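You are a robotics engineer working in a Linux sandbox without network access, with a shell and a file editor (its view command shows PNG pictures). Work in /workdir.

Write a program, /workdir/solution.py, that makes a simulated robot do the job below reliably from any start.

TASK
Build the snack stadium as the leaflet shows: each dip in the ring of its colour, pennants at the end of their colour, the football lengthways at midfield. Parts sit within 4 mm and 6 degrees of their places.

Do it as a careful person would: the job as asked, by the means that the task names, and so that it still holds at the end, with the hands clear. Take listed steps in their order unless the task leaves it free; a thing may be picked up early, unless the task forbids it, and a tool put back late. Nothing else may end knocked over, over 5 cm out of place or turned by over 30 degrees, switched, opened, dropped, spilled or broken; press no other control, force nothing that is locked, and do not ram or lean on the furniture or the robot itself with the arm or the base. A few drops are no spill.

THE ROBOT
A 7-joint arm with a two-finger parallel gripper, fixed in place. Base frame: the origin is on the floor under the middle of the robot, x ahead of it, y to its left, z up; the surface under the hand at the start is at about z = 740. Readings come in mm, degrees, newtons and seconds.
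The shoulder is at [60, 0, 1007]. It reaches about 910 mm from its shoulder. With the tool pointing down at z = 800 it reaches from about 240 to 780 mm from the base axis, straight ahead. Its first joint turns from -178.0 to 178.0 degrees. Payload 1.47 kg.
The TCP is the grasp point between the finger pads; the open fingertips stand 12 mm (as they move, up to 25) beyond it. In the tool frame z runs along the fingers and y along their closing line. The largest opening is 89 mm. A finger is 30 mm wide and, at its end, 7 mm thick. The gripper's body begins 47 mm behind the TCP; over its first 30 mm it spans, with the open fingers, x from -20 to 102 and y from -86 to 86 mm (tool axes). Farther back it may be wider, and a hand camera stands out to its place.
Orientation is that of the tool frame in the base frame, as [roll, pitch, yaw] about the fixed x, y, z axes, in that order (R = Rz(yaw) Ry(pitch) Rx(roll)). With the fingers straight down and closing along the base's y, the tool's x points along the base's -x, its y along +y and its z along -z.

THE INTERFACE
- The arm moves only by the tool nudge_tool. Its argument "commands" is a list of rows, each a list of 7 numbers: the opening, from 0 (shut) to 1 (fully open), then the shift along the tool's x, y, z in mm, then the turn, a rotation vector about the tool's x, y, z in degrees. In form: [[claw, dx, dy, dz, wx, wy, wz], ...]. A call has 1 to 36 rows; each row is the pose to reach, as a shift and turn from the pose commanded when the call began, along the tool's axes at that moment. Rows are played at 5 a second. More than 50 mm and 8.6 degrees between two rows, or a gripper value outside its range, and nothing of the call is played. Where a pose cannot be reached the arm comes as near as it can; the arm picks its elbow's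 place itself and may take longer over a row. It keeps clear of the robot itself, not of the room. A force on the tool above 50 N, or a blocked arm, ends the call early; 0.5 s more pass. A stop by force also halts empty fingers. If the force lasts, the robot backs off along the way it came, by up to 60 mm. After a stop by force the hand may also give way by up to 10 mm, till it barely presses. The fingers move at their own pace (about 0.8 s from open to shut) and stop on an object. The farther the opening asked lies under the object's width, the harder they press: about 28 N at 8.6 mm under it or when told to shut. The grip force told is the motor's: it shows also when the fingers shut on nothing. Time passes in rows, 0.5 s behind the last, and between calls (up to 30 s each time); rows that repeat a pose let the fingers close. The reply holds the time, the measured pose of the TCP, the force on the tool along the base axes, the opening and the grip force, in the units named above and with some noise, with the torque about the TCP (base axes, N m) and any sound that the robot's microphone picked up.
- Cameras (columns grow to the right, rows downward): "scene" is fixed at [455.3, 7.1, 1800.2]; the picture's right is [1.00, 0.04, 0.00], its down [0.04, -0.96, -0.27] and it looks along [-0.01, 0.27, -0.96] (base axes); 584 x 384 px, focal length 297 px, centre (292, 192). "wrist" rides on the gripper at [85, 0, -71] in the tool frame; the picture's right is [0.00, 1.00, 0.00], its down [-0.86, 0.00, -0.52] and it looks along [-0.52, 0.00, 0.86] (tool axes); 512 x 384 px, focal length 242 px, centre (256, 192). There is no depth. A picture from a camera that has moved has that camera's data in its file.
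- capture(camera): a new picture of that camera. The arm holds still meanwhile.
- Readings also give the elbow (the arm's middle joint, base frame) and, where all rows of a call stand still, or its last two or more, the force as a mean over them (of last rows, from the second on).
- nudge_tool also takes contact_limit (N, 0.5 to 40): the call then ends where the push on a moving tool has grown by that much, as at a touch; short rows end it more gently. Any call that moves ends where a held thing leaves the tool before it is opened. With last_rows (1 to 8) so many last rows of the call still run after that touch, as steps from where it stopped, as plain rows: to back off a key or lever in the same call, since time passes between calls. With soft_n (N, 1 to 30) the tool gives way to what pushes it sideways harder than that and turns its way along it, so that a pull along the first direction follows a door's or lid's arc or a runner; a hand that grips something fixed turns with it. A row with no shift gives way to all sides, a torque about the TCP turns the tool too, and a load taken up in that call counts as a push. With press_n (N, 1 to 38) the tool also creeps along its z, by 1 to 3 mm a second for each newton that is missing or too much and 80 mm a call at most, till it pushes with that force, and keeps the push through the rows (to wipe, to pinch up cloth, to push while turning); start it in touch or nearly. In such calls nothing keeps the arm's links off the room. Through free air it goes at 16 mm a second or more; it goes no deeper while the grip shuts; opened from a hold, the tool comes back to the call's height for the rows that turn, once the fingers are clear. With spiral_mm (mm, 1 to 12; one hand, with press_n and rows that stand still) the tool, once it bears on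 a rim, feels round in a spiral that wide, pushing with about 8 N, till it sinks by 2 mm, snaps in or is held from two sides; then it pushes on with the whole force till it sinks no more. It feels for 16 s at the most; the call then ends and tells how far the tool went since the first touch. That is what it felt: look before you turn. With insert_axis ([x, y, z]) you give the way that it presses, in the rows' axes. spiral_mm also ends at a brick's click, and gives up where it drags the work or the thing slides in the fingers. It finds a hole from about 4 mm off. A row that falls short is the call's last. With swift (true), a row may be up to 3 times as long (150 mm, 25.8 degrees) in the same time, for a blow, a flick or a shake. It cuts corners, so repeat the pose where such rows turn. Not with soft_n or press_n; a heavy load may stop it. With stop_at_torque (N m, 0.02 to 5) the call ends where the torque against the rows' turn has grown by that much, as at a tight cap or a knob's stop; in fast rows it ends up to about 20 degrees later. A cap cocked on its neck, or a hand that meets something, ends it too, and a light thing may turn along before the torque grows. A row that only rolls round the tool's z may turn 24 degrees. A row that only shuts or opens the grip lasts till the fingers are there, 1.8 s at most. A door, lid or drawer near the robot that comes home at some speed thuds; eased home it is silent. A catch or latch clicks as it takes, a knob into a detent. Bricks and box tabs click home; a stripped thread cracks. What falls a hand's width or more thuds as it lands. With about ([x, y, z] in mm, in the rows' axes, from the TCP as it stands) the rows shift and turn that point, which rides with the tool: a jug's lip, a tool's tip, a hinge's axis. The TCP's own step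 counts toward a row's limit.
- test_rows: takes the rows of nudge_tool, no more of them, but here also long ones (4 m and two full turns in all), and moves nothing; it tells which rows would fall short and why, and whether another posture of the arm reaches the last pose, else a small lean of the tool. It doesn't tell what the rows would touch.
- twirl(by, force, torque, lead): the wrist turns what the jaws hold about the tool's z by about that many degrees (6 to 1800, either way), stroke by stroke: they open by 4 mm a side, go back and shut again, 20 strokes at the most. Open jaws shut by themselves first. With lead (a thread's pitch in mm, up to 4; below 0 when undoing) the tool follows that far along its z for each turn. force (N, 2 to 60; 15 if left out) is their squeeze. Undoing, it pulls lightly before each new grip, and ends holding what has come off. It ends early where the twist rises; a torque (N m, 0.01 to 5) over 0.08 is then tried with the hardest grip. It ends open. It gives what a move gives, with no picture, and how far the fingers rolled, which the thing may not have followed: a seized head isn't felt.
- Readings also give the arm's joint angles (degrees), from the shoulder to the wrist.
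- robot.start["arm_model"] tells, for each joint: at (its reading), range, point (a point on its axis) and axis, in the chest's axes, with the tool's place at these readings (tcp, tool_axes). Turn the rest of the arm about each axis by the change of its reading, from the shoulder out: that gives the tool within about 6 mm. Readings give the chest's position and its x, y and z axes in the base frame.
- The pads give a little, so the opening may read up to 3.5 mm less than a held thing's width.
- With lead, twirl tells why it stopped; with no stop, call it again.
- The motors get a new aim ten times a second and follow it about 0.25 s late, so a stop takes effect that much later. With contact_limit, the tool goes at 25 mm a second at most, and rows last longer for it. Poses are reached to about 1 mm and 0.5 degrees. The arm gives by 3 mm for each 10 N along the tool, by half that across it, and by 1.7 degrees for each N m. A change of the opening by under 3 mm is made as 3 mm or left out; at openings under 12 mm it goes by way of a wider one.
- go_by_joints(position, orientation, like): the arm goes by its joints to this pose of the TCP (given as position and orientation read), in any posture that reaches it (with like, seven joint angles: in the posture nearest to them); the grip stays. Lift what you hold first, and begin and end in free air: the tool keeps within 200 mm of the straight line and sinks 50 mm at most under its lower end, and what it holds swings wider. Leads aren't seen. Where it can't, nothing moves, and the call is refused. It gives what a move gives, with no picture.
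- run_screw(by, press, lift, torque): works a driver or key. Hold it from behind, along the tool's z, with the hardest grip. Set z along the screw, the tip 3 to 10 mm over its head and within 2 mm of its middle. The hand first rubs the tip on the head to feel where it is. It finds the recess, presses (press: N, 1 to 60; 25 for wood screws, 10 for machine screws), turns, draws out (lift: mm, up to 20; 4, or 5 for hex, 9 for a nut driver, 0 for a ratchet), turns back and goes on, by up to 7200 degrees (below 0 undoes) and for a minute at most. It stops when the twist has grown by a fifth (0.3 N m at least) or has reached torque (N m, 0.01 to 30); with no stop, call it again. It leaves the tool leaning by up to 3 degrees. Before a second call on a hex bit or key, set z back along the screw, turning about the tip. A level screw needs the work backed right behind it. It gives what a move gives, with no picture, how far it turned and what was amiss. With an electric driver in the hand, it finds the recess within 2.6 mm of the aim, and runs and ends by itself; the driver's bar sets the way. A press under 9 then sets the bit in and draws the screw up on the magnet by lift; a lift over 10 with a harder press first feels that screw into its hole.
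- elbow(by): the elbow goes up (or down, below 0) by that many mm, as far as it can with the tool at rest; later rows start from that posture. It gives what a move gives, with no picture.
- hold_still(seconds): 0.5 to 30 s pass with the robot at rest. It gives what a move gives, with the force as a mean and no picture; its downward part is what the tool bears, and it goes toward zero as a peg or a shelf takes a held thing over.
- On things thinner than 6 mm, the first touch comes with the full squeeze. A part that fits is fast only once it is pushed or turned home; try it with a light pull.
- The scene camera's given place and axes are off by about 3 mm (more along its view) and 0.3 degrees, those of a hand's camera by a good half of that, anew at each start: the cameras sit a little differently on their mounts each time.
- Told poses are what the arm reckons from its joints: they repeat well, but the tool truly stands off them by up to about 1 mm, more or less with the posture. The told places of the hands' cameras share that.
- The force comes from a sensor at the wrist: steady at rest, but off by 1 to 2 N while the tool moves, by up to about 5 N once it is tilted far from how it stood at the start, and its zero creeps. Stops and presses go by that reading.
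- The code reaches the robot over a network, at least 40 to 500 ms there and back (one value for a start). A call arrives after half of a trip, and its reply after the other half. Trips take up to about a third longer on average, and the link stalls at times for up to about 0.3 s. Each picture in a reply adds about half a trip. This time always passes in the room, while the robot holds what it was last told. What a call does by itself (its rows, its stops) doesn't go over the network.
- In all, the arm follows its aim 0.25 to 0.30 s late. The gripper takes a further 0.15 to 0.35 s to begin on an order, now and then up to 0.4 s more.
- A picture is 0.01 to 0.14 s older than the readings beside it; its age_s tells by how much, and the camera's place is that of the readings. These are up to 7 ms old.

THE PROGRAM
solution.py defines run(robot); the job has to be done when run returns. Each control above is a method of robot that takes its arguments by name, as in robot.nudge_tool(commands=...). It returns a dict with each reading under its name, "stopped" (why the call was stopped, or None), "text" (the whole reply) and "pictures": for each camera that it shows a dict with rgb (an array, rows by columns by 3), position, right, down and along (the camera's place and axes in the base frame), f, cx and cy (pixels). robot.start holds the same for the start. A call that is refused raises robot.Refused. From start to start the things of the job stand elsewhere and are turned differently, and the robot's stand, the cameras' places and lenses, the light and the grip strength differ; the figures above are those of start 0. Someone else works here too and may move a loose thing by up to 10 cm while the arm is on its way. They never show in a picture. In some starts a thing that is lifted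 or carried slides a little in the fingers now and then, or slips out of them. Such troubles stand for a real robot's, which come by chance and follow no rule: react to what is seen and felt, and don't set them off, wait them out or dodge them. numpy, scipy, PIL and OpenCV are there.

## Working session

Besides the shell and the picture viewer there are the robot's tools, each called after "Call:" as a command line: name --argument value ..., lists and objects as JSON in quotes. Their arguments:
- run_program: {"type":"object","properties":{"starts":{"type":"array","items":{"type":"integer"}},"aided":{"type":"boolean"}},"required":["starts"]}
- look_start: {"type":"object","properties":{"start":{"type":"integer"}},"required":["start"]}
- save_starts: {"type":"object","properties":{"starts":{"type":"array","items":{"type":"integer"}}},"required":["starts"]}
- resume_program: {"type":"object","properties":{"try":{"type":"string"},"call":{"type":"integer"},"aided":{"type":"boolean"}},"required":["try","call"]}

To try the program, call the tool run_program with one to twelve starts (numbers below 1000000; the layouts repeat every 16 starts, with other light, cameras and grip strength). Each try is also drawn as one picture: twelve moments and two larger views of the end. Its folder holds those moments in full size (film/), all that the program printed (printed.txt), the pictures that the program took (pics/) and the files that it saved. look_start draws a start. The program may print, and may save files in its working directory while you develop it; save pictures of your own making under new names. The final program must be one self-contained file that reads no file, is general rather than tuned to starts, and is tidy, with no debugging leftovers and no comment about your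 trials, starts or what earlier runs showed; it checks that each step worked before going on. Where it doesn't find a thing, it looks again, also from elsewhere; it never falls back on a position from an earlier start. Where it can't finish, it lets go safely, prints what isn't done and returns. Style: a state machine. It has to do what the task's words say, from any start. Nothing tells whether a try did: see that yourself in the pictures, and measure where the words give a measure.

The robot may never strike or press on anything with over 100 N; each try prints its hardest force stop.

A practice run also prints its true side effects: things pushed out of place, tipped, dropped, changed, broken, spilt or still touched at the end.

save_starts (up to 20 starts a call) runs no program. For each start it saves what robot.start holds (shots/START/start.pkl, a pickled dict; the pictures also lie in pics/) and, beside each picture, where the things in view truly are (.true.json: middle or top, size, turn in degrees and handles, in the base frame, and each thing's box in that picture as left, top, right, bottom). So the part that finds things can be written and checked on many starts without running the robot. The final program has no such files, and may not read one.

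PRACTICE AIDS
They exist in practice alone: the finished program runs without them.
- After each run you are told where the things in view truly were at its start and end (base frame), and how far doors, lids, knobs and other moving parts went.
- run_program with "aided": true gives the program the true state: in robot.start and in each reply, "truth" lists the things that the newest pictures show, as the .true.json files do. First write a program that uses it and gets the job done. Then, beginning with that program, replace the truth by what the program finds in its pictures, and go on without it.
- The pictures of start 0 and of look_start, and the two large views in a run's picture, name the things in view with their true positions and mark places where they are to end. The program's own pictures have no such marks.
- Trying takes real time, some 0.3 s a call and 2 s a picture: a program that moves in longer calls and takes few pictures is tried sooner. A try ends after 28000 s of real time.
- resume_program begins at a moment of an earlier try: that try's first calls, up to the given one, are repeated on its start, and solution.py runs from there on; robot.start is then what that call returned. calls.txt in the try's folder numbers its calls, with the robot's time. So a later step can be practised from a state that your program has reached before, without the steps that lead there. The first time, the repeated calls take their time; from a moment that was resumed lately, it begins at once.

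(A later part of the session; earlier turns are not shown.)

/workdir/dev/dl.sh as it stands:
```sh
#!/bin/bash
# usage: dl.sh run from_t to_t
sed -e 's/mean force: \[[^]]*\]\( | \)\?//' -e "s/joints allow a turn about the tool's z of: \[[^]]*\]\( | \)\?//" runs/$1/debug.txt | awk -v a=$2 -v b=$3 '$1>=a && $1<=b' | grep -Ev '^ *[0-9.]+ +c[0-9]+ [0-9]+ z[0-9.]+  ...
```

```bash
cd /workdir && sed -n 1,320p src/h_job.py
```

```text
# ---------------------------------------------------------------- the job

OVER_ALL, CARRY_HEIGHT = 128.0, 40.0
ALL_ROUND = ((-100, (-5, 10)), (-45, (55, 42, -5)), (0, (-5, 10, 35)), (45, (55, 42, -5)), (100, (-5, 10)))
FROM_ABOVE = tuple((spin, (20, 35, 0)) for spin in (-100, -35, 35, 100))
MOST_ATTEMPTS = 8
MOST_MISHAPS = 20


class State(Enum):
    SURVEY = auto()
    CALIBRATE = auto()
    LOCATE = auto()
    CHOOSE = auto()
    UNWIND = auto()
    SEARCH = auto()
    EXAMINE = auto()
    APPROACH = auto()
    GRASP = auto()
    CARRY = auto()
    ALIGN = auto()
    INSERT = auto()
    RELEASE = auto()
    VERIFY = auto()
    RECOVER = auto()
    SET_DOWN = auto()
    INSPECT = auto()
    FINISH = auto()
    END = auto()


class Job:
    def __init__(self, robot):
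        self.arm = Arm(robot)
        self.slots = leaflet_steps()
        scene = told_camera(robot.start["pictures"]["scene"])
        middle = apply(scene, (0, 0, (NOMINAL_TABLE - scene[2, 3]) / scene[2, 2]))
        self.world = World(self.slots, middle)
        self.plan = self.held = self.source = self.home = None
        self.surveys = self.searches = self.inspections = self.mishaps = self.tries = 0
        self.calibrated, self.pictures, self.failed_picks, self.lain = False, [], [], []

    def work(self, state=State.SURVEY):
        while state is not State.END:
            try:
                state = getattr(self, state.name.lower())()
            except (Interrupted, self.arm.robot.Refused) as reason:
                print("Interrupted in {}: {}".format(state.name, reason))
                self.mishaps += 1
                if state in (State.APPROACH, State.GRASP):
                    self.failed_picks.append(self.pick_pose())
                state = State.RECOVER if self.mishaps < MOST_MISHAPS else State.FINISH if self.mishaps < MOST_MISHAPS + 3 else State.END
        self.report()

    # ---- helpers

    @property
    def at_home(self):
        return self.home is not None and max(gap(self.arm.aim, self.home)) < 10

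    def open_slots(self):
        return [slot for slot in self.slots if not any(thing.slot is slot for thing in self.world.things)]

    def bulk(self):
        """Points on the hand and on what it holds, in the tool frame."""
        points = hand_shape(round(max(self.arm.claw, self.arm.opening))).skin
        return points if self.held is None else np.r_[points, apply(self.held, self.plan.thing.shape.skin)]

    def terrain(self):
        return self.world.terrain(*([] if self.held is None else [self.plan.thing]))

    def headroom(self):
        """How high over the table to move: low with a load, unless something stands unseen."""
        return OVER_ALL if self.held is None or self.world.lost() else CARRY_HEIGHT

    def margin(self):
        return 8 + (0 if self.held is None else self.plan.thing.kind.sag)

    def above(self, T, terrain):
        """The pose, raised till hand and load are over everything."""
        points = apply(T, self.bulk())
        return raised(T, max(0, terrain.rise(points)[-1] + self.margin(), self.world.table + self.headroom() - points[:, 2].min()))

    def way_to(self, goal, over=None):
        terrain, lowest = self.terrain(), self.world.table + (over or self.headroom())
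        return self.arm.route(self.arm.aim, self.above(goal, terrain), terrain, self.bulk(), lowest, self.margin(), 42 if self.held is None else 25)

    def travel(self, goal, over=None):
        self.arm.settle(self.way_to(goal, over))

    def lower(self, goal, touch=5):
        """Go straight to the goal where nothing should be in the way."""
        if self.arm.play(straight(self.arm.aim, goal, 12), touch):
            raise Interrupted("something is in the way")
        self.arm.settle([goal])

    def view(self, point, spin, tilt, distance):
        """A tool pose from which the wrist camera sees the point clear of the fingers."""
        heading = bearing(point - self.arm.shoulder) + spin
        tool = flat(*point, heading) @ FLIP @ turn("y", tilt)
        return tool @ shift(*-self.arm.told_mount[:3, 3] - distance * unit(np.array([-0.4, 0, 0.92])))

    def look_around(self, point, distance, views=ALL_ROUND):
        """Pictures of the point from those of the views that the arm can take."""
        arm, pictures = self.arm, []
        arm.set_jaws(FULL_OPENING)
        for spin, tilts in sorted(views, reverse=bool(arm.polar(arm.aim)[3] > 0)):
            for tilt in tilts:
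                way = self.way_to(self.view(point, spin, tilt, distance))
                if arm.slack(way[-1]) > 5 and arm.wrist_room(way[-1]) > 0 and arm.reaches(way):
                    arm.settle(way)
                    pictures.append(arm.look())
                    break
        return pictures

    def watch(self, picture, point):
        """Check the board and the loose things around the point; what is gone becomes lost."""
        for thing in self.world.things:
            wanted = thing.at is not None and thing.base is None and thing.kind is not LEAFLET
            if wanted and not (self.held is not None and thing is self.plan.thing):
                near = norm(apply(thing.at, thing.shape.corners)[:, :2] - point[:2], axis=1).min() < 170
                if near and (thing is self.plan.thing or not self.world.unmoved(thing, [picture])):
                    if self.world.confirm(thing, [picture]) is False:
                        thing.lose()

    def pick_pose(self, plan=None):
        plan = plan or self.plan
        return plan.thing.seen @ plan.pick.turned @ plan.grip.tool @ plan.pick.lean

    def options(self, things, slots):
        """Plans in the order in which to try them: a part that has tumbled comes first, and what has been tried late."""
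        arm, world = self.arm, self.world

        def cost(plan):
            failed = sum(max(gap(T, self.pick_pose(plan))) < 10 for T in self.failed_picks)
            futile = 0 if plan.rest is None else sum(max(gap(T, plan.rest)) < 45 for T in self.lain + [plan.thing.at])
            return plan.cost + 6 * failed + 10 * futile

        def ranked(*sources):
            return sorted(chain(*sources), key=cost)

        seats = {thing: [slot for slot in slots if slot.kind is thing.kind] for thing in things}
        for thing in things:
            if thing.tumbled:
                yield from ranked(plans(arm, world, thing, seats[thing]), islice(rightings(arm, world, thing, seats[thing]), 60))[:60]
        upright = [thing for thing in things if not thing.tumbled]
        yield from ranked(*(plans(arm, world, thing, seats[thing]) for thing in upright))[:25]
        for thing in upright:
            yield from ranked(islice(rightings(arm, world, thing, seats[thing]), 30))

    def feasible(self):
        """Whether the hand gets round the part at both ends of the plan, and the arm can follow."""
        arm, world, plan = self.arm, self.world, self.plan
        terrain, shape = world.terrain(plan.thing), plan.thing.shape
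        pick, place = self.pick_pose(), self.target() @ plan.grip.tool
        if plan.grip.makeshift or plan.thing.tumbled:
            plan.pick.back = drawn_back(terrain, shape, plan.thing.at, pick, plan.pick.opening)
        if plan.grip.makeshift:
            plan.place.back = drawn_back(terrain, shape, self.target(), place, plan.place.opening)
        if plan.pick.back is None or plan.place.back is None:
            return False
        hand, lowest = hand_shape(round(plan.pick.opening)).skin, world.table + OVER_ALL
        return arm.reaches(arm.route(arm.aim, pick, terrain, hand, lowest) + arm.route(pick, place, terrain, hand, lowest))

    def built_in(self, kind, point):
        """The part of this kind that sits nearest to the point."""
        placed = [thing for thing in self.world.things if thing.kind is kind and thing.slot]
        return min(placed, key=lambda thing: norm(thing.at[:2, 3] - point[:2]))

    def bearers(self):
        """The parts that are to take the held one."""
        kind, seat = self.plan.slot.kind, self.world.board.at @ self.plan.slot.seat
        if kind in WALLS:
            return [self.built_in(TOWER, apply(seat, (x, 0, 0))) for x in (-130, 130)]
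        if kind is SCOREBOARD:
            return [self.built_in(LONG_WALL, seat[:3, 3])]
        return [self.built_in(TOWER, seat[:3, 3])] if kind in PENNANTS.values() else []

    def target(self):
        """Where the held part is to end, going by where its bearers really stand."""
        if self.plan.rest is not None:
            return self.plan.rest @ self.plan.place.turned
        kind, seat = self.plan.slot.kind, self.world.board.at @ self.plan.slot.seat
        bearers = [inv(seat) @ thing.at for thing in self.bearers()]
        if kind in WALLS:
            a, b = (min(apply(T, circle(11, TOWER_HEIGHT, n=4)), key=lambda p: abs(p[0])) for T in bearers)
            seat = seat @ flat(*(a + b)[:2] / 2, 0, bearing(b - a))
        elif kind is SCOREBOARD:
            seat = seat @ shift(0, apply(bearers[0], (0, 0, WALL_HEIGHT))[1], 0)
        elif bearers:
            seat = seat @ shift(*apply(bearers[0], (0, 0, TOWER_HEIGHT))[:2], 0)
        return seat @ self.plan.place.turned

    def place_pose(self, height=0.0):
        return raised(self.target(), height) @ inv(self.held)

    def misplacement(self, thing, slot):
        """How far (mm, degrees) the thing's middle is from where it should be."""
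        seat, middle = self.world.board.at @ slot.seat, thing.shape.middle
        turns = thing.kind.turns if thing.kind.period else [turn("z", bearing((inv(seat) @ thing.at)[:3, 0]))]
        return min((gap(seat @ turned @ middle, thing.at @ middle) for turned in turns), key=lambda errors: errors[1])

    def book(self, thing):
        """Count the thing as built in if it sits in an open seat."""
        for slot in self.open_slots():
            distance, angle = self.misplacement(thing, slot)
            if slot.kind is thing.kind and distance < thing.kind.tolerance and angle < 4:
                thing.put(thing.at, self.world.board)
                thing.slot = slot

    def gripping(self):
        return abs(self.arm.opening - self.plan.grip.width) < 3 + 1.5 * self.plan.grip.makeshift

    def check_grip(self):
        if not self.gripping():
            raise Interrupted("the {} is not in the hand".format(self.plan.thing.kind.name))

    def measure_held(self, picture):
        """Correct the part's place in the hand where it has slid or twisted. A wall, seen edge on, shows only a long slide."""
        kind, expected = self.plan.thing.kind, picture.tool @ self.held
        if kind in WALLS:
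            frame = pose(apply(picture.tool, PADS), expected[:3, :3])
            found = fit(kind.shape, expected, [picture], (0.3, 1, 15, 0.1, 0.1, 1), frame=frame, reaches=(3, 2, 1.5, 1.5, 1, 1))
            slide = (inv(expected) @ found.at)[2, 3]
            if slide < -13 and not self.plan.grip.makeshift:
                self.held = self.held @ shift(0, 0, slide + 3)
        elif self.tries == 0:
            highest = (7 if kind in DIPS.values() else 1) - (self.plan.grip.tool @ self.held)[2, 3]
            frame, sunk = shift(*expected[:3, 3]), seek(kind.shape, expected, [picture], raised(scatter(z=15), highest - 15))
            kept, slid = (fit(kind.shape, start, [picture], (0.4, 0.4, z, 0.2, 0.2, kind.wobble), frame=frame, reaches=(2.5, 1.5, 1.5))
                          for start, z in ((expected, 0.4), (sunk, 1.5)))
            has_slid = slid.support > max(kept.support + 0.08, 0.35) and abs(slid.at[2, 3] - expected[2, 3]) > 2.5
            step = untwist(inv(expected) @ (slid if has_slid else kept).at)
            self.held = self.held @ flat(0, 0, step[2] * has_slid, step[5] * (abs(step[5]) > 1.5))
        if self.plan.grip.makeshift or self.tries and kind not in WALLS:
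            kept, found = (fit(kind.shape, picture.tool @ self.held, [picture], spread, frame=picture.tool @ shift(*PADS))
                           for spread in ((0.1,) * 6, (1.5, 0.4, 1.5, 1, 5, 1)))
            self.held = inv(picture.tool) @ found.at if found.support > max(0.5, kept.support + 0.03) else self.held
        self.plan.thing.put(picture.tool @ self.held)

    def feel_for_floor(self):
        """Bring the fingertips as low beside a thin part as what it lies on allows."""
        arm = self.arm
        arm.set_jaws(self.plan.grip.width + 5)
        arm.play(straight(arm.aim, raised(arm.aim, -5), 1.5) + [raised(arm.aim, -5)] * 2, touch=2.5)
        arm.play([raised(arm.aim, 1.6)] * 3)

    def give_up_part(self):
        """Turn the plan into one that returns the held part to where it was taken from."""
        plan = self.plan
        plan.rest, plan.place, self.tries = self.source @ inv(plan.pick.turned), plan.pick, 0
        return State.CARRY

    # ---- states

    def survey(self):
        """Look the whole table over, from other places each time, for whatever is lost."""
        arm, world = self.arm, self.world
        self.surveys += 1
        offset = (0, 9, -9)[self.surveys % 3 - 1]
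        side = np.sign(arm.polar(arm.aim)[0] - bearing(world.middle - arm.shoulder))
        stations = [(450, 33, 415, a) for a in (40, 13, -13, -40)] + [(640, 33, 415, a) for a in (-46, -23)]
        stations += [(805, 62, 525, -12), (640, 33, 415, 0), (805, 62, 525, 12), (640, 33, 415, 23), (640, 33, 415, 46)]
        arm.set_jaws(FULL_OPENING)
        self.pictures = []
        for radius, tilt, distance, azimuth in stations:
            spot = flat(*arm.shoulder[:2], world.table, bearing(world.middle - arm.shoulder) + side * azimuth + offset)
            self.travel(self.view(apply(spot, (radius, 0, 0)), 0, tilt, distance), over=275)
            self.pictures.append(arm.look())
        if self.calibrated:
            return State.LOCATE
        world.find([thing for thing in world.lost() if thing.kind in (BOARD, LEAFLET)], self.pictures, world.middle, 600)
        if world.board.at is not None:
            return State.CALIBRATE
        return State.SURVEY if self.surveys < 4 else State.FINISH

    def calibrate(self):
        """Learn the wrist camera's true mount and the table's plane from views of the board."""
        arm, world = self.arm, self.world
        pictures, fits = [], []
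        for spin, tilt, distance in ((-130, 0, 255), (-45, 22, 225), (45, 0, 255), (130, 22, 225), (0, 10, 225)):
            self.travel(self.view(apply(world.board.at, (0, 0, DECK)), spin, tilt, distance))
            pictures.append(arm.look())
            fits.append(world.measure(world.board, world.board.at, pictures[-1:], (5, 5, 5, 1, 1, 2))[0])
            if fits[-1].support < 0.5:
                world.board.lose()
                return State.SURVEY if self.surveys < 4 else State.FINISH
        arm.mount, world.ground = calibrate(pictures, fits)
        world.board.put(world.ground)
        self.pictures += pictures
        for picture in self.pictures:
            picture.camera = picture.camera @ arm.mount
        self.calibrated = True
        return State.LOCATE

    def locate(self):
        """Find in the survey's pictures whatever is lost."""
        world = self.world
        for thing in world.things:
            if thing.at is not None and thing.base is None and world.confirm(thing, self.pictures) is False:
                thing.lose()
        world.find(world.lost(), self.pictures, world.middle, 600)
        if world.lost() and self.surveys < 2 or world.board.at is None and self.surveys < 4:
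            return State.SURVEY
        for thing in world.lost():
            found = world.hunt(thing, self.pictures, world.middle, 250) if thing.kind.grips and world.board.at is not None else None
            if found is not None:
                thing.put(found, unsure=True)
        return State.FINISH if world.board.at is None else State.CHOOSE

    def search(self):
        """Look for a lost thing around where it was, standing or lying, and then everywhere."""
        world = self.world
        self.searches += 1
        thing = next(thing for thing in world.lost() if thing.last_seen is not None)
        point = np.r_[thing.centre[:2], world.table]
        pictures = self.look_around(point, 330)
        before, thing.last_seen = thing.last_seen, None
        world.find(world.lost(), pictures, point, 150 + norm(thing.shape.corners, axis=1).max())
        for spread in (70, 170) if thing.kind.grips else ():
```

```bash
cd /workdir && sed -n 321,640p src/h_job.py
```

```text
            found = world.hunt(thing, pictures, point, spread, before if thing.at is None else thing.at)
            if found is not None:
                thing.put(found, unsure=True)
                break
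        return State.SURVEY if thing.at is None else State.CHOOSE

    def examine(self):
        """Look closely, also at its ends, how a part lies that was found again or put down by the way."""
        world = self.world
        thing = next(thing for thing in world.things if thing.unsure)
        views, heading = list(ALL_ROUND), bearing(thing.at[:3, 2]) - bearing(thing.centre - self.arm.shoulder)
        for spin in (wrap(heading), wrap(heading + 180)) if thing.tumbled and thing.kind is TOWER else ():
            views.append((spin, (-20, -8)) if abs(spin) < 110 else (wrap(spin + 180), (64, 52)))
        pictures = self.look_around(thing.centre, 300 if thing.kind in WALLS else 240, views)
        found, _ = world.measure(thing, thing.at, pictures, (2, 2, 2, 0.3, 0.3, 3))
        seated = found.support > 0.65 and any(self.misplacement(thing, slot)[0] < 8 for slot in self.slots if slot.kind is thing.kind)
        at = found.at if seated else world.hunt(thing, pictures, thing.centre, 25, thing.at)
        if at is None:
            thing.lose()
        else:
            thing.put(at)
            self.book(thing)
        return State.CHOOSE

    def choose(self):
        """Take the next open seat of the leaflet's first unfinished step, and a part and grip for it."""
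        world = self.world
        if self.arm.wound and not self.at_home:
            return State.UNWIND
        if any(thing.unsure for thing in world.things):
            return State.EXAMINE
        if any(thing.last_seen is not None for thing in world.lost()):
            return State.SEARCH if self.searches < 20 else State.FINISH
        waiting = self.open_slots()
        if not waiting:
            return State.INSPECT
        slots = [slot for slot in waiting if slot.step == waiting[0].step and slot.attempts < MOST_ATTEMPTS]
        things = [thing for thing in world.things
                  if thing.at is not None and thing.slot is None and any(slot.kind is thing.kind for slot in slots)]
        for self.plan in self.options(things, slots):
            if self.feasible():
                return State.APPROACH
        return State.FINISH if self.at_home else State.UNWIND

    def unwind(self):
        """Bring the arm into its plain posture, high over the table, from where it reaches the most."""
        arm = self.arm
        self.home = arm.unpolar(np.r_[arm.polar(arm.aim)[0], 400, self.world.table + 340, 0, 0, 0])
        with suppress(Interrupted):
            arm.play(self.way_to(self.home, over=220))
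        arm.straighten(self.home)
        return State.CHOOSE

    def approach(self):
        """Come down around the part in stages, and look at each whether all is still as it was."""
        arm, world, plan = self.arm, self.world, self.plan
        arm.claw, back = plan.pick.opening, shift(0, 0, -plan.pick.back)
        top = apply(plan.thing.at, plan.thing.shape.corners)[:, 2].max()
        low = top + 15 - apply(self.pick_pose() @ back, self.bulk())[:, 2].min()
        self.travel(self.pick_pose() @ back)
        for stage in [(low, back)] + [(0, back)] * bool(plan.pick.back) + [(0, np.eye(4)), None]:
            self.watch(arm.look(), plan.thing.at[:3, 3])
            if any(thing.last_seen is not None for thing in world.lost()):
                return self.withdraw()
            if stage is not None:
                if crowding(world.terrain(plan.thing), raised(self.pick_pose(), 0.5), plan.grip, plan.pick.opening) == np.inf:
                    plan.slot.attempts += 0.25
                    return self.withdraw()
                self.lower(raised(self.pick_pose(), stage[0]) @ stage[1])
        distance, angle = gap(arm.at, self.pick_pose())
        if distance > 4 or angle > 5:
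            plan.slot.attempts += 0.25
            return self.withdraw()
        return State.GRASP

    def withdraw(self):
        """Draw the open hand back out of a pick that it can't rise from."""
        depth = self.plan.pick.back + (inv(self.pick_pose()) @ self.arm.aim)[2, 3]
        if self.plan.pick.back and 1 < depth and gap(self.arm.aim, self.pick_pose())[0] < self.plan.pick.back:
            self.arm.settle(straight(self.arm.aim, self.arm.aim @ shift(0, 0, -depth), 12))
        return State.CHOOSE

    def grasp(self):
        arm, plan = self.arm, self.plan
        plan.slot.attempts += 0.5 if plan.grip.makeshift else 1
        self.source = plan.thing.at @ plan.pick.turned
        self.lain.append(plan.thing.at)
        if plan.thing.kind in WALLS and plan.grip.width > 50:
            self.feel_for_floor()
        offset = apply(inv(arm.at), apply(self.source, plan.grip.tool[:3, 3]))
        self.held = shift(offset[0], 0, offset[2]) @ inv(plan.grip.tool)
        arm.set_jaws(max(0, plan.grip.width - plan.thing.kind.squeeze))
        self.check_grip()
        self.tries = 0
        offset = (inv(self.target()) @ self.source)[:3, 3]
        seated = plan.rest is None and norm(offset[:2]) < 3 and offset[2] < plan.thing.kind.entry - 3
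        if seated and plan.thing.kind in (GOAL, TOWER, *WALLS):
            return State.INSERT
        if arm.play(straight(arm.aim, raised(arm.aim, 30), 10), touch=5):
            self.failed_picks.append(self.pick_pose())
            self.give_up_part()
            return State.SET_DOWN
        self.check_grip()
        return State.CARRY

    def carry(self):
        self.travel(self.place_pose())
        self.check_grip()
        return State.ALIGN if self.plan.rest is None else State.SET_DOWN

    def align(self):
        """Measure part and seat in one picture, first from high up and then from just over the seat."""
        arm, world, kind = self.arm, self.world, self.plan.thing.kind
        for height in (kind.entry + (30 if kind in WALLS else 12), None):
            picture = arm.look()
            self.measure_held(picture)
            if world.confirm(world.board, [picture]) is False:
                return self.give_up_part()
            for thing in self.bearers():
                world.confirm(thing, [picture])
            if height is not None:
                self.lower(self.place_pose(height))
                self.check_grip()
        return State.INSERT

    def start_wall(self):
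        """Feed the end under the camera into its slot, push it home there, and tip the other end into its own.

        An end that lands on its tower shows in the torque, and the wall's place in the hand is corrected by it.
        """
        arm, kind, seat = self.arm, self.plan.thing.kind, self.target()
        half = kind.shape.corners[:, 0].max()

        def tool(near, far, along, end=1, sway=0.0):
            pitch, yaw = np.degrees(np.array([far - near, end * sway]) / (2 * half))
            wall = seat @ shift(along, sway / 2, kind.entry + (near + far) / 2) @ turn("z", yaw) @ turn("y", pitch)
            return wall @ inv(self.held)

        stages = [((16, 30, -2), (-6, 8, -2), 1), ((-6, 8, 0.5), (-6, -6, 1.1), -1), ((-6, -6, 0.3), (-14, -14, 0.3), -1)]
        arm.settle(straight(arm.aim, tool(*stages[0][0]), 5))
        free = np.r_[arm.force, arm.torque]
        sways = min(1 + 0.3 * self.tries, 2.2) * np.sin(np.arange(26) * np.pi / 3) * (np.arange(26) < 18)
        for start, goal, end in stages:
            way = [tool(*place, end, sway) for place, sway in zip(np.linspace(start, goal, len(sways)), sways)]
            jammed = arm.play(straight(arm.aim, way[0], 1) + way + way[-1:], touch=7)
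            force, torque = (np.r_[arm.force, arm.torque] - free).reshape(2, 3) @ seat[:3, :3]
            if jammed:
                self.held = self.held @ shift(2, 0, 0)
                return False
            if abs(torque[1]) > 0.2 and force[2] > 1.3:
                end = -np.sign(torque[1])
                corner, pads = apply(inv(seat) @ arm.at @ self.held, (end * half, 0, 0)), apply(inv(self.held), PADS)
                pivot = np.degrees((corner[2] - kind.entry + 0.5) / (corner[0] - pads[0]))
                self.held = self.held @ about(pads, turn("y", pivot)) @ shift(2.5 * end, 0, 0)
                return False
        return True

    def height_over(self, seat):
        return (self.arm.at @ self.held - seat)[2, 3]

    def entered(self, seat, depth):
        """Whether the held part is over the seat and lower than depth."""
        x, y, z = (inv(seat) @ self.arm.at @ self.held)[:3, 3]
        return z < depth and np.hypot(x, y) < 8

    def feel_in(self, seat, entry):
        """Set the part down lightly on spots ever farther round the aim, till it sinks in. An early touch shows that it has slid."""
        arm = self.arm
        heading = bearing(np.cross(UP, arm.aim[:3, 1]))
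        for k in [0, *range(6 * self.tries - 5, 6 * self.tries + 1)]:
            spot = apply(turn("z", heading), apply(turn("z", 137.5 * k), (np.sqrt(k), 0, 0)) * (1.1, 0.75, 0))
            lifted = raised(arm.aim, max(0, entry + 6 - self.height_over(seat)))
            arm.settle(straight(arm.aim, lifted, 5) + straight(lifted, shift(*spot) @ raised(seat, entry + 6) @ inv(self.held), 5))
            arm.press(6, 2)
            self.check_grip()
            if self.height_over(seat) < entry - 4:
                return self.entered(seat, entry)
            if self.height_over(seat) > entry + 1.5:
                self.held = inv(arm.at) @ raised(arm.at @ self.held, entry - self.height_over(seat))
        return False

    def press_home(self, seat):
        for newtons in (8, 12, 18):
            self.arm.press(newtons, 1.5 + max(0, self.height_over(seat)) / 14)
            self.check_grip()
            if self.height_over(seat) < 3:
                break
        self.arm.press(3, 1.6)

    def insert(self):
        """Put the part into its seat; where it won't go in, lift it and aim anew."""
        arm, kind, seat = self.arm, self.plan.thing.kind, self.target()
        self.tries += 1
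        if kind.entry < 10:
            arm.play(straight(arm.aim, self.place_pose(-2), 6), kind.press)
            arm.rest()
            self.check_grip()
        elif self.entered(seat, kind.entry) or (self.start_wall() if kind in WALLS else self.feel_in(seat, kind.entry)):
            self.press_home(seat)
        if self.entered(seat, np.clip(kind.entry - 5, 2.5, 24)):
            return State.RELEASE
        if arm.play(straight(arm.aim, raised(arm.aim, kind.entry + 22 - self.height_over(seat)), 8), touch=5 + arm.force[2].clip(0)):
            return State.RELEASE
        return State.ALIGN if self.tries < 5 else self.give_up_part()

    def let_go(self):
        """Open the hand and draw it up clear of the part."""
        arm, thing, stance = self.arm, self.plan.thing, self.plan.place
        thing.put(arm.at @ self.held, unsure=True)
        self.held = None
        arm.set_jaws(stance.opening)
        top, clear = apply(thing.at, thing.shape.corners)[:, 2].max(), arm.aim @ shift(0, 0, -stance.back)
        arm.settle(straight(arm.aim, clear, 10) + straight(clear, raised(clear, max(0, top + 30 - apply(clear, self.bulk())[:, 2].min())), 15))

    def release(self):
        self.let_go()
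        return State.VERIFY

    def verify(self):
        """Look whether the part stands where it should, or else where it was let go; if not, it remains to be examined."""
        world, thing = self.world, self.plan.thing
        picture = self.arm.look()
        world.confirm(world.board, [picture])
        found, paint = world.measure(thing, self.target(), [picture], (2, 2, 0.5, 0.3, 0.3, 3))
        if found.support < 0.7:
            other = world.measure(thing, thing.at, [picture], (2, 2, 2, 0.3, 0.3, 3))
            found, paint = other if other[0].support > found.support + 0.15 else (found, paint)
        if found.support > (0.75 if thing.kind in WALLS or paint < 0.25 else 0.6):
            thing.put(found.at, world.board)
            self.book(thing)
        return State.CHOOSE

    def set_down(self):
        """Lower the held part onto its resting place till it is borne."""
        arm, rest = self.arm, self.target()
        for height in (35, 10):
            self.measure_held(arm.look())
            if self.height_over(rest) > height and arm.play(straight(arm.aim, self.place_pose(height), 12) + [self.place_pose(height)] * 3, 4):
                break
        else:
            arm.play(straight(arm.aim, self.place_pose(-5), 3), 2.5)
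        if self.height_over(rest) > 5 and rest[2, 2] > 0.99:
            self.press_home(rest)
        self.let_go()
        return State.CHOOSE

    def recover(self):
        """Back away upward, and carry on with the part if it is still in the hand."""
        arm = self.arm
        arm.rest()
        if self.held is not None and not self.gripping():
            self.plan.thing.put(arm.at @ self.held)
            self.plan.thing.lose()
            self.held = None
            arm.set_jaws(self.plan.pick.opening)
        if self.held is None and self.plan is not None and self.plan.thing.seen is not None:
            self.withdraw()
        arm.settle(straight(arm.aim, self.above(arm.aim, self.terrain()), 15))
        if self.held is None:
            return State.CHOOSE
        self.tries += 1
        return State.CARRY if self.tries < 3 else self.give_up_part()

    def inspect(self):
        """Look the finished stadium over from all sides; a part that seems out of place is examined and done again."""
        world = self.world
        self.inspections += 1
        pictures = self.look_around(apply(world.board.at, (0, 0, DECK)), 330, FROM_ABOVE)
        for picture in pictures:
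            world.anchor(picture)
        for thing in world.things:
            if thing.slot:
                found, _ = world.measure(thing, thing.at, pictures, (2, 2, 1, 0.3, 0.3, 3))
                thing.put(found.at, world.board)
                distance, angle = self.misplacement(thing, thing.slot)
                if found.count > 40 and found.support < 0.55 or distance > 1.4 * thing.kind.tolerance or angle > 5.5:
                    thing.slot, thing.unsure = None, True
        return State.CHOOSE if self.open_slots() and self.inspections < 3 else State.FINISH

    def finish(self):
        """Put down what is still in the hand, and lift the hand clear."""
        arm = self.arm
        if self.held is not None:
            lowest = apply(arm.aim, self.bulk())[:, 2].min()
            arm.play(straight(arm.aim, raised(arm.aim, self.world.table - lowest), 6), 3)
            self.let_go()
        arm.settle(straight(arm.aim, self.above(arm.aim, self.terrain())))
        return State.END

    def report(self):
        for slot in self.open_slots():
            print("Not done:", slot)
        if not self.open_slots():
            print("The snack stadium is built.")


def run(robot):
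    Job(robot).work()
```

```bash
cd /workdir && sed -n 308,330p src/b_shapes.py; sed -n 1,16p src/c_vision.py; cat dev/dq.sh tmp/drop2.py tmp/stop3.py; for s in 17 22 23 24; do echo == $s; grep "SCRIPTED\|!! " runs/032_start$s/debug.txt | cut -c1-160; done
```

```text
        def level(half, y0, y1, z):
            return rectangle(half, (y1 - y0) / 2, z, 0, side * (y0 + y1) / 2)
        s.solid(level(15, pad, pad + 7, tip), level(15, pad, pad + 7, tip - 13))
        s.solid(level(15, pad, pad + 13, tip - 13), level(15, pad, pad + 13, tip - 40))
        s.solid(level(15, pad + 2, pad + 13, tip - 40), level(15, pad + 2, pad + 33, tip - 58), level(15, pad + 2, pad + 33, tip - 68))
        s.solid(level(8, pad + 20, pad + 33, tip - 56), level(8, 30, elbow[0], elbow[1] + 4), level(8, 30, elbow[0], elbow[1] - 15))
    return s


@lru_cache(None)
def hand_shape(opening):
    """Fingers, body, wrist and camera in the tool frame."""
    s = fingers_shape(opening)
    s.box(21, 50, -78, -47, edges=False)
    s.box(47, 50, -150, -78, -9, edges=False)
    s.box(48, 48, -200, -150, edges=False)
    s.box(17, 14, -98, -65, 91, edges=False)
    s.skin = np.concatenate([s.skin] + [circle(r, z, n=60) for r, z in ((100, -207), (124, -247), (100, -290))])
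    return s
# ---------------------------------------------------------------- vision

PAINTS = {"red": (138, 52, 44), "green": (122, 141, 62), "yellow": (193, 150, 43), "white": (208, 202, 191),
          "grass": (57, 116, 61), "blue": (50, 78, 147), "orange": (205, 101, 41), "wood": (193, 166, 121),
          "brown": (100, 58, 38), "slate": (87, 89, 89), "black": (57, 55, 54), "paper": (172, 170, 158),
          "crowd": (150, 147, 145), "lemon": (193, 150, 28)}
QUARTER = np.array([[0, 1], [-1, 0]])


def tint(rgb):
    """Two ratios of colour, which light and shade hardly change, and the brightness."""
    r, g, b = np.log(np.moveaxis(np.asarray(rgb, np.float32), -1, 0).clip(0) + 15)
    return r - g, b - g, (r + g + b) / 3


def likeness(tints, paint):
#!/bin/bash
# usage: dq.sh run from_t to_t : quiet log
sh dev/dl.sh $1 $2 $3 | grep -v "   pic\|   fit\|   test" | sed -e 's/; the commanded pose is now the measured one//' -e 's/  */ /g' | cut -c1-${4:-215}
# scripted drops early in the carry
_P=globals().get('_P',{'dip':.08,'post':.3,'football':.4,'tower':.15,'wall':.2,'scoreboard':.4,'pennant':.2}); _G={}
_c0=Job.carry
def _carry(self):
    arm,plan=self.arm,self.plan
    rng=_G.setdefault('rng',np.random.default_rng(int(abs(arm.robot.start['position'][0])*10)+globals().get('_SEED',0)))
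    if plan.slot.attempts==1 and self.tries==0 and plan.rest is None and self.source[2,2]>.99 and rng.random()<_P.get(plan.thing.kind.name.split()[-1],0):
        way=spaced(arm.aim,self.way_to(self.place_pose())); k=int(rng.integers(0,11)); way=([arm.aim]*3 if k==0 else way[:k+3]); rows=arm.rows(way)
        for r in rows[max(0,k-2):]: r[0]=min(1,(plan.grip.width+22)/89)
        _ST['state']='carry'; _p('!! SCRIPTED DROP',plan.thing.kind.name,k)
        arm.read(arm.robot.nudge_tool(commands=rows)); arm.aim=arm.at; arm.claw=rows[-1][0]*89
        raise Interrupted('scripted')
    return _c0(self)
Job.carry=_carry
_STOP=lambda j,name: _ST['t']>3600
== 17
 171.3 !! SCRIPTED DROP yellow dip 0
 173.1 !! Interrupted in CARRY: scripted
 387.4 !! SCRIPTED DROP goal post 3
 389.6 !! Interrupted in CARRY: scripted
1082.2 !! SCRIPTED DROP short wall 6
1084.8 !! Interrupted in CARRY: scripted
2153.5 !! Not done: the short wall at (150, 0) on the board
2153.5 !! Not done: the scoreboard at (0, 110) on the board
2153.5 !! Not done: the blue pennant at (-150, 110) on the board
2153.5 !! Not done: the orange pennant at (150, 110) on the board
2153.5 !! Not done: the orange pennant at (150, -110) on the board
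2153.5 !! Not done: the blue pennant at (-150, -110) on the board
== 22
 305.9 !! SCRIPTED DROP goal post 6
 308.5 !! Interrupted in CARRY: scripted
 359.8 !! Not done: the goal post at (113, 0) on the board
 359.8 !! Not done: the football at (0, 0) on the board
 359.8 !! Not done: the tower at (-150, 110) on the board
 359.8 !! Not done: the tower at (150, 110) on the board
 359.8 !! Not done: the tower at (150, -110) on the board
 359.8 !! Not done: the tower at (-150, -110) on the board
 359.8 !! Not done: the long wall at (0, 110) on the board
 359.8 !! Not done: the long wall at (0, -110) on the board
 359.8 !! Not done: the short wall at (150, 0) on the board
 359.8 !! Not done: the short wall at (-150, 0) on the board
 359.8 !! Not done: the scoreboard at (0, 110) on the board
 359.8 !! Not done: the blue pennant at (-150, 110) on the board
 359.8 !! Not done: the orange pennant at (150, 110) on the board
 359.8 !! Not done: the orange pennant at (150, -110) on the board
 359.8 !! Not done: the blue pennant at (-150, -110) on the board
== 23
 246.0 !! SCRIPTED DROP green dip 3
 248.3 !! Interrupted in CARRY: scripted
 671.3 !! SCRIPTED DROP football 3
 673.5 !! Interrupted in CARRY: scripted
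1219.2 !! SCRIPTED DROP long wall 1
1221.2 !! Interrupted in CARRY: scripted
2481.2 !! Not done: the long wall at (0, -110) on the board
2481.2 !! Not done: the short wall at (150, 0) on the board
2481.2 !! Not done: the short wall at (-150, 0) on the board
2481.2 !! Not done: the scoreboard at (0, 110) on the board
2481.2 !! Not done: the blue pennant at (-150, 110) on the board
2481.2 !! Not done: the orange pennant at (150, 110) on the board
2481.2 !! Not done: the orange pennant at (150, -110) on the board
2481.2 !! Not done: the blue pennant at (-150, -110) on the board
== 24
 325.8 !! SCRIPTED DROP goal post 3
 328.1 !! Interrupted in CARRY: scripted
 538.7 !! SCRIPTED DROP football 0
 540.9 !! Interrupted in CARRY: scripted
 802.0 !! SCRIPTED DROP tower 9
 805.5 !! Interrupted in CARRY: scripted
1098.9 !! SCRIPTED DROP long wall 9
1102.5 !! Interrupted in CARRY: scripted
1666.7 !! Not done: the long wall at (0, 110) on the board
1666.7 !! Not done: the scoreboard at (0, 110) on the board
1666.7 !! Not done: the blue pennant at (-150, 110) on the board
1666.7 !! Not done: the orange pennant at (150, 110) on the board
1666.7 !! Not done: the orange pennant at (150, -110) on the board
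1666.7 !! Not done: the blue pennant at (-150, -110) on the board
```

```bash
cd /workdir && grep -n "" runs/032_start17/debug.txt | awk '{print}' | grep -v "   pic\|   fit\|   test" | wc -l; sh dev/dq.sh 032_start17 1080 2160 170 | grep -v "nudge\|play" | head -150
```

```text
582
1080.2 c490 4 z806.8 F[-0.5, -0.3, -0.7] M[0.0, -0.07, 0.02] w6.1 g27 
1082.2 c491 5 co5 z836.5 F[-0.4, -0.3, -1.3] M[0.07, -0.08, -0.01] w6.1 g28 
1082.2 !! SCRIPTED DROP short wall 6
1084.8 !! Interrupted in CARRY: scripted
1084.8 RECOVER call 492
1090.1 CHOOSE call 495 [ 77 42 6 67 -10 64 41]
1090.1 SEARCH call 495
1118.7 hunt short wall 70 pics 5 [151.7 662.2 766.1] u[ 0.69 -0.72 0.02] marks [ 2.84 -3.26] cpu 6 [([153.0, 661.0, 767.0], 90)]
1118.7 lost [] cpu 9.2
1118.7 CHOOSE call 511 [ 76 46 24 52 -22 84 -85]
1118.7 EXAMINE call 511
1153.0 hunt short wall 25 pics 5 [152.1 662.2 766.4] u[ 0.69 -0.72 0.03] marks [ 3.11 -3.6 ] cpu 4 [([153.0, 661.0, 767.0], 90)]
1153.0 CHOOSE call 527 [75 42 1 58 4 80 93]
1153.0 the short wall at (150, 0) on the board cost 19.1 grip 1.9 pick 1.6 place 1.8 open 78/78 at [ 6.18 -14.66 29. ] w 58 REST [450. 271. 848.] u[ 0.73 -0.68 -0. ] back
1153.0 APPROACH call 528
1176.0 GRASP call 536
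1178.5 c537 4 z781.2 F[-0.9, -0.7, -1.2] M[0.17, -0.18, -0.01] w62.7 g0 
1180.9 c538 8 co2.5 z776.7 F[-0.8, -0.9, -1.2] M[0.19, -0.17, 0.02] w62.7 g0 
1182.2 c539 3 z777.7 F[-0.5, -0.8, -1.0] M[0.16, -0.13, 0.03] w62.7 g0 
1184.4 c540 4 z777.8 F[-0.6, -0.8, -0.9] M[0.21, -0.17, 0.06] w57.9 g28 
1186.5 c541 5 co5 z808.0 F[-0.7, -0.9, -1.8] M[0.2, -0.18, 0.02] w57.9 g28 
1186.5 CARRY call 541
1196.8 SET_DOWN call 543
1196.8 held s0.86 n137 [-0.06 -0.17 0.14 0.08 0.19 -0.16] 
1201.4 c545 12 co4 [33.59 -3.62 -0.34 -0.04 0.12 -0.06] F[-2.16 -0.33 -0.96] M[ 0.09 0.09 -0.22] w57.9 g28 
1201.4 held s0.89 n137 [-0.09 -0.18 -0.03 0.08 0.23 -0.14] SLID [ 0.42 0.09 -0.11 -0.3 -0.22 0.53]
1204.2 c547 7 co4 [ 9.21 -1. -0.7 0.32 0.22 0.07] F[-1.52 -0.06 -0.91] M[ 0.11 0.1 -0.12] w57.9 g28 
1206.2 c548 8 co2.5 [ 1.26 -0.44 0.02 0.24 0.15 0.07] F[-0.83 -0.14 -0.91] M[ 0.1 0.07 -0.15] w57.9 g27 stopped in row 6: TOUCH
1208.1 c549 4 z856.4 F[-0.7, 1.0, -1.1] M[-0.2, -0.01, 0.12] w78.1 g0 
1212.7 c550 19 z999.1 F[-0.5, 1.2, -1.3] M[-0.24, 0.02, 0.11] w78.1 g0 
1212.7 CHOOSE call 550 [ 37 41 -2 55 -8 122 -14]
1212.7 EXAMINE call 550
1243.1 hunt short wall 25 pics 5 [472.6 252. 824.2] u[ 0.75 -0.66 -0.03] marks [ 1.11 -1.14] cpu 4 [([473.0, 251.0, 823.0], 90)]
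1243.1 CHOOSE call 566 [ -4 -1 27 104 5 77 90]
1243.1 the short wall at (150, 0) on the board cost 16.3 grip 0.3 pick 1.1 place 1.1 open 78/78 at [ 8.95 -5.17 29. ] w 58 REST [450. 271. 848.] u[ 0.73 -0.68 -0. ] back 
1243.1 APPROACH call 567
1268.4 GRASP call 575
1270.7 c576 4 z834.5 F[-0.4, -0.5, -0.9] M[0.11, -0.09, 0.0] w62.7 g0 
1273.1 c577 8 co2.5 z829.8 F[-0.6, -0.5, -0.8] M[0.1, -0.1, 0.0] w62.7 g0 
1274.4 c578 3 z830.7 F[-0.3, -0.3, -1.1] M[0.09, -0.06, 0.0] w62.7 g0 
1276.4 c579 4 z830.8 F[-0.7, -0.3, -0.6] M[0.09, -0.1, 0.0] w57.9 g28 
1278.4 c580 5 co5 z860.6 F[-0.3, -0.2, -1.2] M[0.06, -0.06, 0.0] w57.9 g28 
1278.4 CARRY call 580
1283.6 SET_DOWN call 581
1283.6 held s0.75 n133 [-0.52 -0. 0.53 -0.07 0.26 0.04] SLID [-0.04 1.12 -0.02 0.48 0.09 0.51]
1288.2 c583 12 co4 [35. -4.4 0.38 0.19 0.15 0.35] F[-1.18 0.26 -0.71] M[ 0.07 0.08 -0.03] w57.9 g28 
1288.2 held s0.81 n133 [-0.1 0.04 0.06 -0.02 0.02 -0.03] SLID [ 0.07 0.38 -0. 0.44 0.02 0.08]
1291.0 c585 7 co4 [10.11 -1.3 0.15 0.13 -0.14 0.13] F[-1.28 0.28 -0.71] M[ 0.06 0.08 -0.04] w57.9 g28 
1293.0 c586 8 co2.5 [ 2.04 -0.58 -0.1 0.13 -0.14 0.13] F[-0.48 0.17 -0.85] M[ 0.06 0.07 -0.08] w57.9 g28 stopped in row 6: TOUCH
1295.2 c587 4 z857.2 F[-0.5, 0.8, -0.8] M[-0.15, -0.03, 0.06] w78.1 g0 
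1299.7 c588 19 z998.5 F[-0.5, 0.6, -0.7] M[-0.1, -0.03, 0.04] w78.1 g0 
1299.7 CHOOSE call 588 [ 11 25 30 81 -14 101 -5]
1299.7 EXAMINE call 588
1330.5 hunt short wall 25 pics 5 [472.4 252.4 824.2] u[ 0.75 -0.66 -0.03] marks [ 1.11 -1.14] cpu 4 [([473.0, 251.0, 823.0], 91)]
1330.5 CHOOSE call 604 [ -6 -1 29 104 5 77 90]
1330.5 the short wall at (150, 0) on the board cost 16.3 grip 0.3 pick 1.1 place 1.1 open 78/78 at [ 8.95 -5.17 29. ] w 58 REST [450. 271. 848.] u[ 0.73 -0.68 -0. ] back 
1330.5 APPROACH call 605
1356.8 GRASP call 613
1359.1 c614 4 z834.8 F[-0.5, -0.3, -1.0] M[0.07, -0.09, -0.01] w62.7 g0 
1361.4 c615 8 co2.5 z828.8 F[-0.4, -0.5, -1.1] M[0.1, -0.07, 0.0] w62.7 g0 
1362.8 c616 3 z831.1 F[-0.5, -0.4, -0.9] M[0.08, -0.09, 0.0] w62.7 g0 
1365.0 c617 4 z831.1 F[-0.8, -0.3, -0.7] M[0.08, -0.11, 0.01] w57.9 g28 
1367.0 c618 5 co5 z861.0 F[-0.5, -0.4, -1.6] M[0.08, -0.08, -0.02] w57.9 g28 
1367.0 CARRY call 618
1372.2 SET_DOWN call 619
1372.2 held s0.75 n133 [ 0.35 0.21 0.39 -0.09 0.11 0.08] SLID [-0.53 1.08 -0.1 0.13 0.41 0.98]
1376.8 c621 12 co4 [34.68 -4.44 -0.32 -0.01 -0.19 -0.09] F[-1.75 -0.3 -0.47] M[ 0.04 0.05 -0.14] w57.9 g28 
1376.8 held s0.77 n133 [-0.1 0.04 0.03 -0.01 0. -0.04] 
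1379.6 c623 7 co4 [10.27 -1.38 -0.41 -0.01 -0.19 -0.09] F[-1.51 0.02 -0.7 ] M[ 0.06 0.08 -0.1 ] w57.9 g28 
1381.5 c624 8 co2.5 [ 2.07 -0.05 0.02 -0.01 -0.19 -0.09] F[-0.69 0.12 -0.92] M[ 0.07 0.09 -0.09] w57.9 g28 stopped in row 6: TOUCH
1383.5 c625 4 z857.7 F[-0.5, 0.8, -1.1] M[-0.16, -0.03, 0.07] w78.1 g0 
1388.0 c626 19 z998.8 F[-0.3, 0.6, -1.3] M[-0.15, 0.02, 0.06] w78.1 g0 
1388.0 CHOOSE call 626 [ 11 26 31 80 -14 102 -5]
1388.0 EXAMINE call 626
1418.9 hunt short wall 25 pics 5 [472.2 253. 823.7] u[ 0.76 -0.64 -0.01] marks [ 1.13 -1.17] cpu 4 [([473.0, 252.0, 823.0], 90)]
1418.9 CHOOSE call 642 [ 2 -1 20 105 6 76 90]
1418.9 the short wall at (150, 0) on the board cost 16.1 grip 0.1 pick 1.1 place 1.1 open 78/78 at [ 8.95 -5.17 29. ] w 58 REST [450. 271. 848.] u[ 0.73 -0.68 -0. ] back 
1418.9 APPROACH call 643
1445.5 GRASP call 651
1447.8 c652 4 z833.6 F[0.0, -0.3, -0.9] M[0.07, -0.01, 0.02] w62.7 g0 
1450.2 c653 8 co2.5 z829.2 F[-0.2, -0.1, -0.9] M[0.04, -0.04, 0.0] w62.7 g0 
1451.5 c654 3 z830.4 F[-0.1, -0.2, -0.8] M[0.05, -0.02, 0.01] w62.7 g0 
1453.8 c655 4 z830.5 F[-0.7, -0.4, -0.5] M[0.08, -0.1, 0.02] w57.9 g28 
1455.9 c656 5 co5 z860.1 F[0.1, -0.2, -1.4] M[0.05, 0.02, 0.0] w57.9 g28 
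1455.9 CARRY call 656
1461.1 SET_DOWN call 657
1461.1 held s0.71 n133 [ 0.34 0.13 0.15 -0.08 0.18 0.12] SLID [ 0.04 0.51 -0.14 -0.12 0.47 1.03]
1465.7 c659 12 co4 [34.49 -4.11 -0.03 -0.12 -0.24 0.27] F[-1.35 -0.34 -0.19] M[ 0.02 0.02 -0.14] w57.9 g28 
1465.7 held s0.84 n133 [-0.06 0.02 -0. -0.01 0.02 -0.02] 
1468.4 c661 7 co4 [10.23 -1.51 -0.67 -0.12 -0.24 0.27] F[-1.53 -0.18 -0.34] M[ 0.03 0.03 -0.11] w57.9 g27 
1470.4 c662 8 co2.5 [ 2.05 -0.82 0.14 -0.12 -0.24 0.27] F[-0.36 -0.41 -0.69] M[ 0.05 0.07 -0.11] w57.9 g27 stopped in row 6: TOUCH
1472.6 c663 4 z856.8 F[0.0, 0.6, -1.0] M[-0.13, 0.06, 0.03] w78.1 g0 
1477.1 c664 19 z999.0 F[0.1, 0.6, -1.1] M[-0.12, 0.08, 0.02] w78.1 g0 
1477.1 CHOOSE call 664 [ 17 24 22 80 -12 101 -8]
1477.1 EXAMINE call 664
1508.1 hunt short wall 25 pics 5 [472.8 252.4 824. ] u[ 0.75 -0.66 -0.02] marks [ 1.11 -1.14] cpu 4 [([474.0, 251.0, 823.0], 90)]
1508.1 CHOOSE call 680 [ -6 -1 28 105 6 76 90]
1508.1 the short wall at (150, 0) on the board cost 16.2 grip 0.2 pick 1.1 place 1.1 open 78/78 at [ 8.95 -5.17 29. ] w 58 REST [450. 271. 848.] u[ 0.73 -0.68 -0. ] back 
1508.1 APPROACH call 681
1533.0 GRASP call 689
1535.3 c690 4 z834.1 F[0.0, -0.2, -1.0] M[0.08, -0.02, 0.02] w62.7 g0 
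1537.7 c691 8 co2.5 z829.2 F[-0.2, -0.4, -0.8] M[0.09, -0.03, 0.0] w62.7 g0 
1539.0 c692 3 z830.5 F[-0.2, -0.2, -0.9] M[0.06, -0.05, 0.0] w62.7 g0 
1541.2 c693 4 z830.7 F[-0.4, -0.5, -0.5] M[0.1, -0.05, 0.01] w57.9 g28 
1543.3 c694 5 co5 z860.8 F[-0.7, -0.4, -1.2] M[0.08, -0.11, -0.02] w57.9 g28 
1543.3 CARRY call 694
1548.5 SET_DOWN call 695
1548.5 held s0.69 n133 [ 0.34 0.15 0.12 -0.08 0.08 0.1 ] SLID [-0.27 0.68 -0.1 -0.01 0.38 0.78]
1553.1 c697 12 co4 [34.69 -4.54 -0.31 -0.05 -0.05 0.12] F[-1.33 -0.14 -0.69] M[ 0.06 0.07 -0.09] w57.9 g28 
1553.1 held s0.80 n133 [ 0.02 0.02 -0. -0.02 -0.04 -0.01] 
1555.8 c699 7 co4 [ 9.81 -1.2 -0.33 -0.05 -0.05 0.12] F[-1.2 0.06 -0.49] M[ 0.05 0.06 -0.07] w57.9 g28 
1557.8 c700 8 co2.5 [ 1.84 -0.47 0.26 -0.05 -0.05 0.12] F[-0.42 -0.12 -0.7 ] M[ 0.05 0.06 -0.12] w57.9 g28 stopped in row 6: TOUCH
1560.0 c701 4 z857.1 F[-0.3, 0.3, -1.0] M[-0.1, 0.01, 0.03] w78.1 g0 
1564.6 c702 19 z998.2 F[-0.4, 0.5, -0.9] M[-0.1, 0.01, 0.03] w78.1 g0 
1564.6 CHOOSE call 702 [ 11 25 30 81 -14 101 -6]
1564.6 EXAMINE call 702
1595.5 hunt short wall 25 pics 5 [472.4 252.3 824.4] u[ 0.75 -0.67 -0.03] marks [ 1.11 -1.14] cpu 4 [([473.0, 251.0, 823.0], 90)]
1595.5 CHOOSE call 718 [ -5 -1 28 104 5 76 90]
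1595.5 the short wall at (150, 0) on the board cost 16.2 grip 0.3 pick 1.1 place 1.1 open 78/78 at [ 8.95 -5.17 29. ] w 58 REST [450. 271. 848.] u[ 0.73 -0.68 -0. ] back 
1595.5 APPROACH call 719
1620.8 GRASP call 727
1623.7 c728 4 z834.8 F[-0.4, -0.1, -0.9] M[0.04, -0.07, 0.0] w62.7 g0 
1626.0 c729 8 co2.5 z830.0 F[-0.4, 0.1, -0.9] M[0.02, -0.05, 0.0] w62.7 g0 
1627.3 c730 3 z830.9 F[-0.5, 0.3, -1.0] M[-0.01, -0.09, 0.0] w62.7 g0 
1629.3 c731 4 z831.0 F[-0.7, -0.1, -0.4] M[0.04, -0.09, 0.01] w57.9 g28 
1631.3 c732 5 co5 z861.3 F[-0.4, -0.2, -1.7] M[0.07, -0.06, 0.0] w57.9 g28 
1631.3 CARRY call 732
1636.5 SET_DOWN call 733
1636.5 held s0.73 n133 [-0.11 0.05 0.57 -0.1 0.4 0.06] SLID [-0.24 0.93 -0.04 0.39 0.22 0.84]
1641.1 c735 12 co4 [34.52 -3.84 0.51 0.15 -0.19 -0.02] F[-1.43 -0.13 -0.69] M[ 0.06 0.09 -0.12] w57.9 g28 
1641.1 held s0.80 n133 [-0. 0.04 0.18 -0.02 -0.01 -0.02] 
1644.2 c737 7 co4 [ 9.97 -1.06 0.01 0.15 -0.19 -0.02] F[-1.43 -0.14 -0.83] M[ 0.08 0.09 -0.11] w57.9 g28 
1646.1 c738 8 co2.5 [ 2.12 -0.2 0.45 0.15 -0.19 -0.02] F[-0.95 -0.34 -0.97] M[ 0.07 0.09 -0.12] w57.9 g28 stopped in row 6: TOUCH
1648.3 c739 4 z857.4 F[-0.5, 0.8, -0.8] M[-0.12, -0.02, 0.06] w78.1 g0 
1652.9 c740 19 z998.8 F[-0.5, 0.8, -1.0] M[-0.16, -0.02, 0.05] w78.1 g0 
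1652.9 CHOOSE call 740 [ 11 25 30 80 -14 102 -5]
1652.9 EXAMINE call 740
1683.5 hunt short wall 25 pics 5 [471.9 253.1 824.4] u[ 0.75 -0.66 -0.03] marks [ 1.1 -1.13] cpu 4 [([473.0, 252.0, 823.0], 90)]
1683.5 CHOOSE call 756 [ -5 -1 28 104 6 76 90]
1683.5 the short wall at (150, 0) on the board cost 16.2 grip 0.3 pick 1.1 place 1.1 open 78/78 at [ 8.95 -5.17 29. ] w 58 REST [450. 271. 848.] u[ 0.73 -0.68 -0. ] back 
1683.5 APPROACH call 757
1709.2 GRASP call 765
1711.5 c766 4 z834.2 F[-0.6, 0.1, -1.1] M[0.01, -0.12, -0.01] w62.7 g0 
1713.9 c767 8 co2.5 z829.4 F[-1.2, -0.3, -0.9] M[0.06, -0.19, -0.02] w62.7 g0 
1715.3 c768 3 z830.7 F[-0.9, -0.2, -1.3] M[0.07, -0.15, -0.01] w62.7 g0 
1717.4 c769 4 z830.7 F[-1.2, -0.5, -0.7] M[0.09, -0.17, -0.01] w57.9 g28 
1719.5 c770 5 co5 z860.4 F[-1.0, -0.3, -1.7] M[0.09, -0.16, -0.01] w57.9 g28 
1719.5 CARRY call 770
1724.7 SET_DOWN call 771
1724.7 held s0.73 n133 [ 0.3 -0.04 0.61 -0.01 0.3 -0.01] SLID [-0.53 0.46 0.08 -0.08 -0.12 0.86]
```

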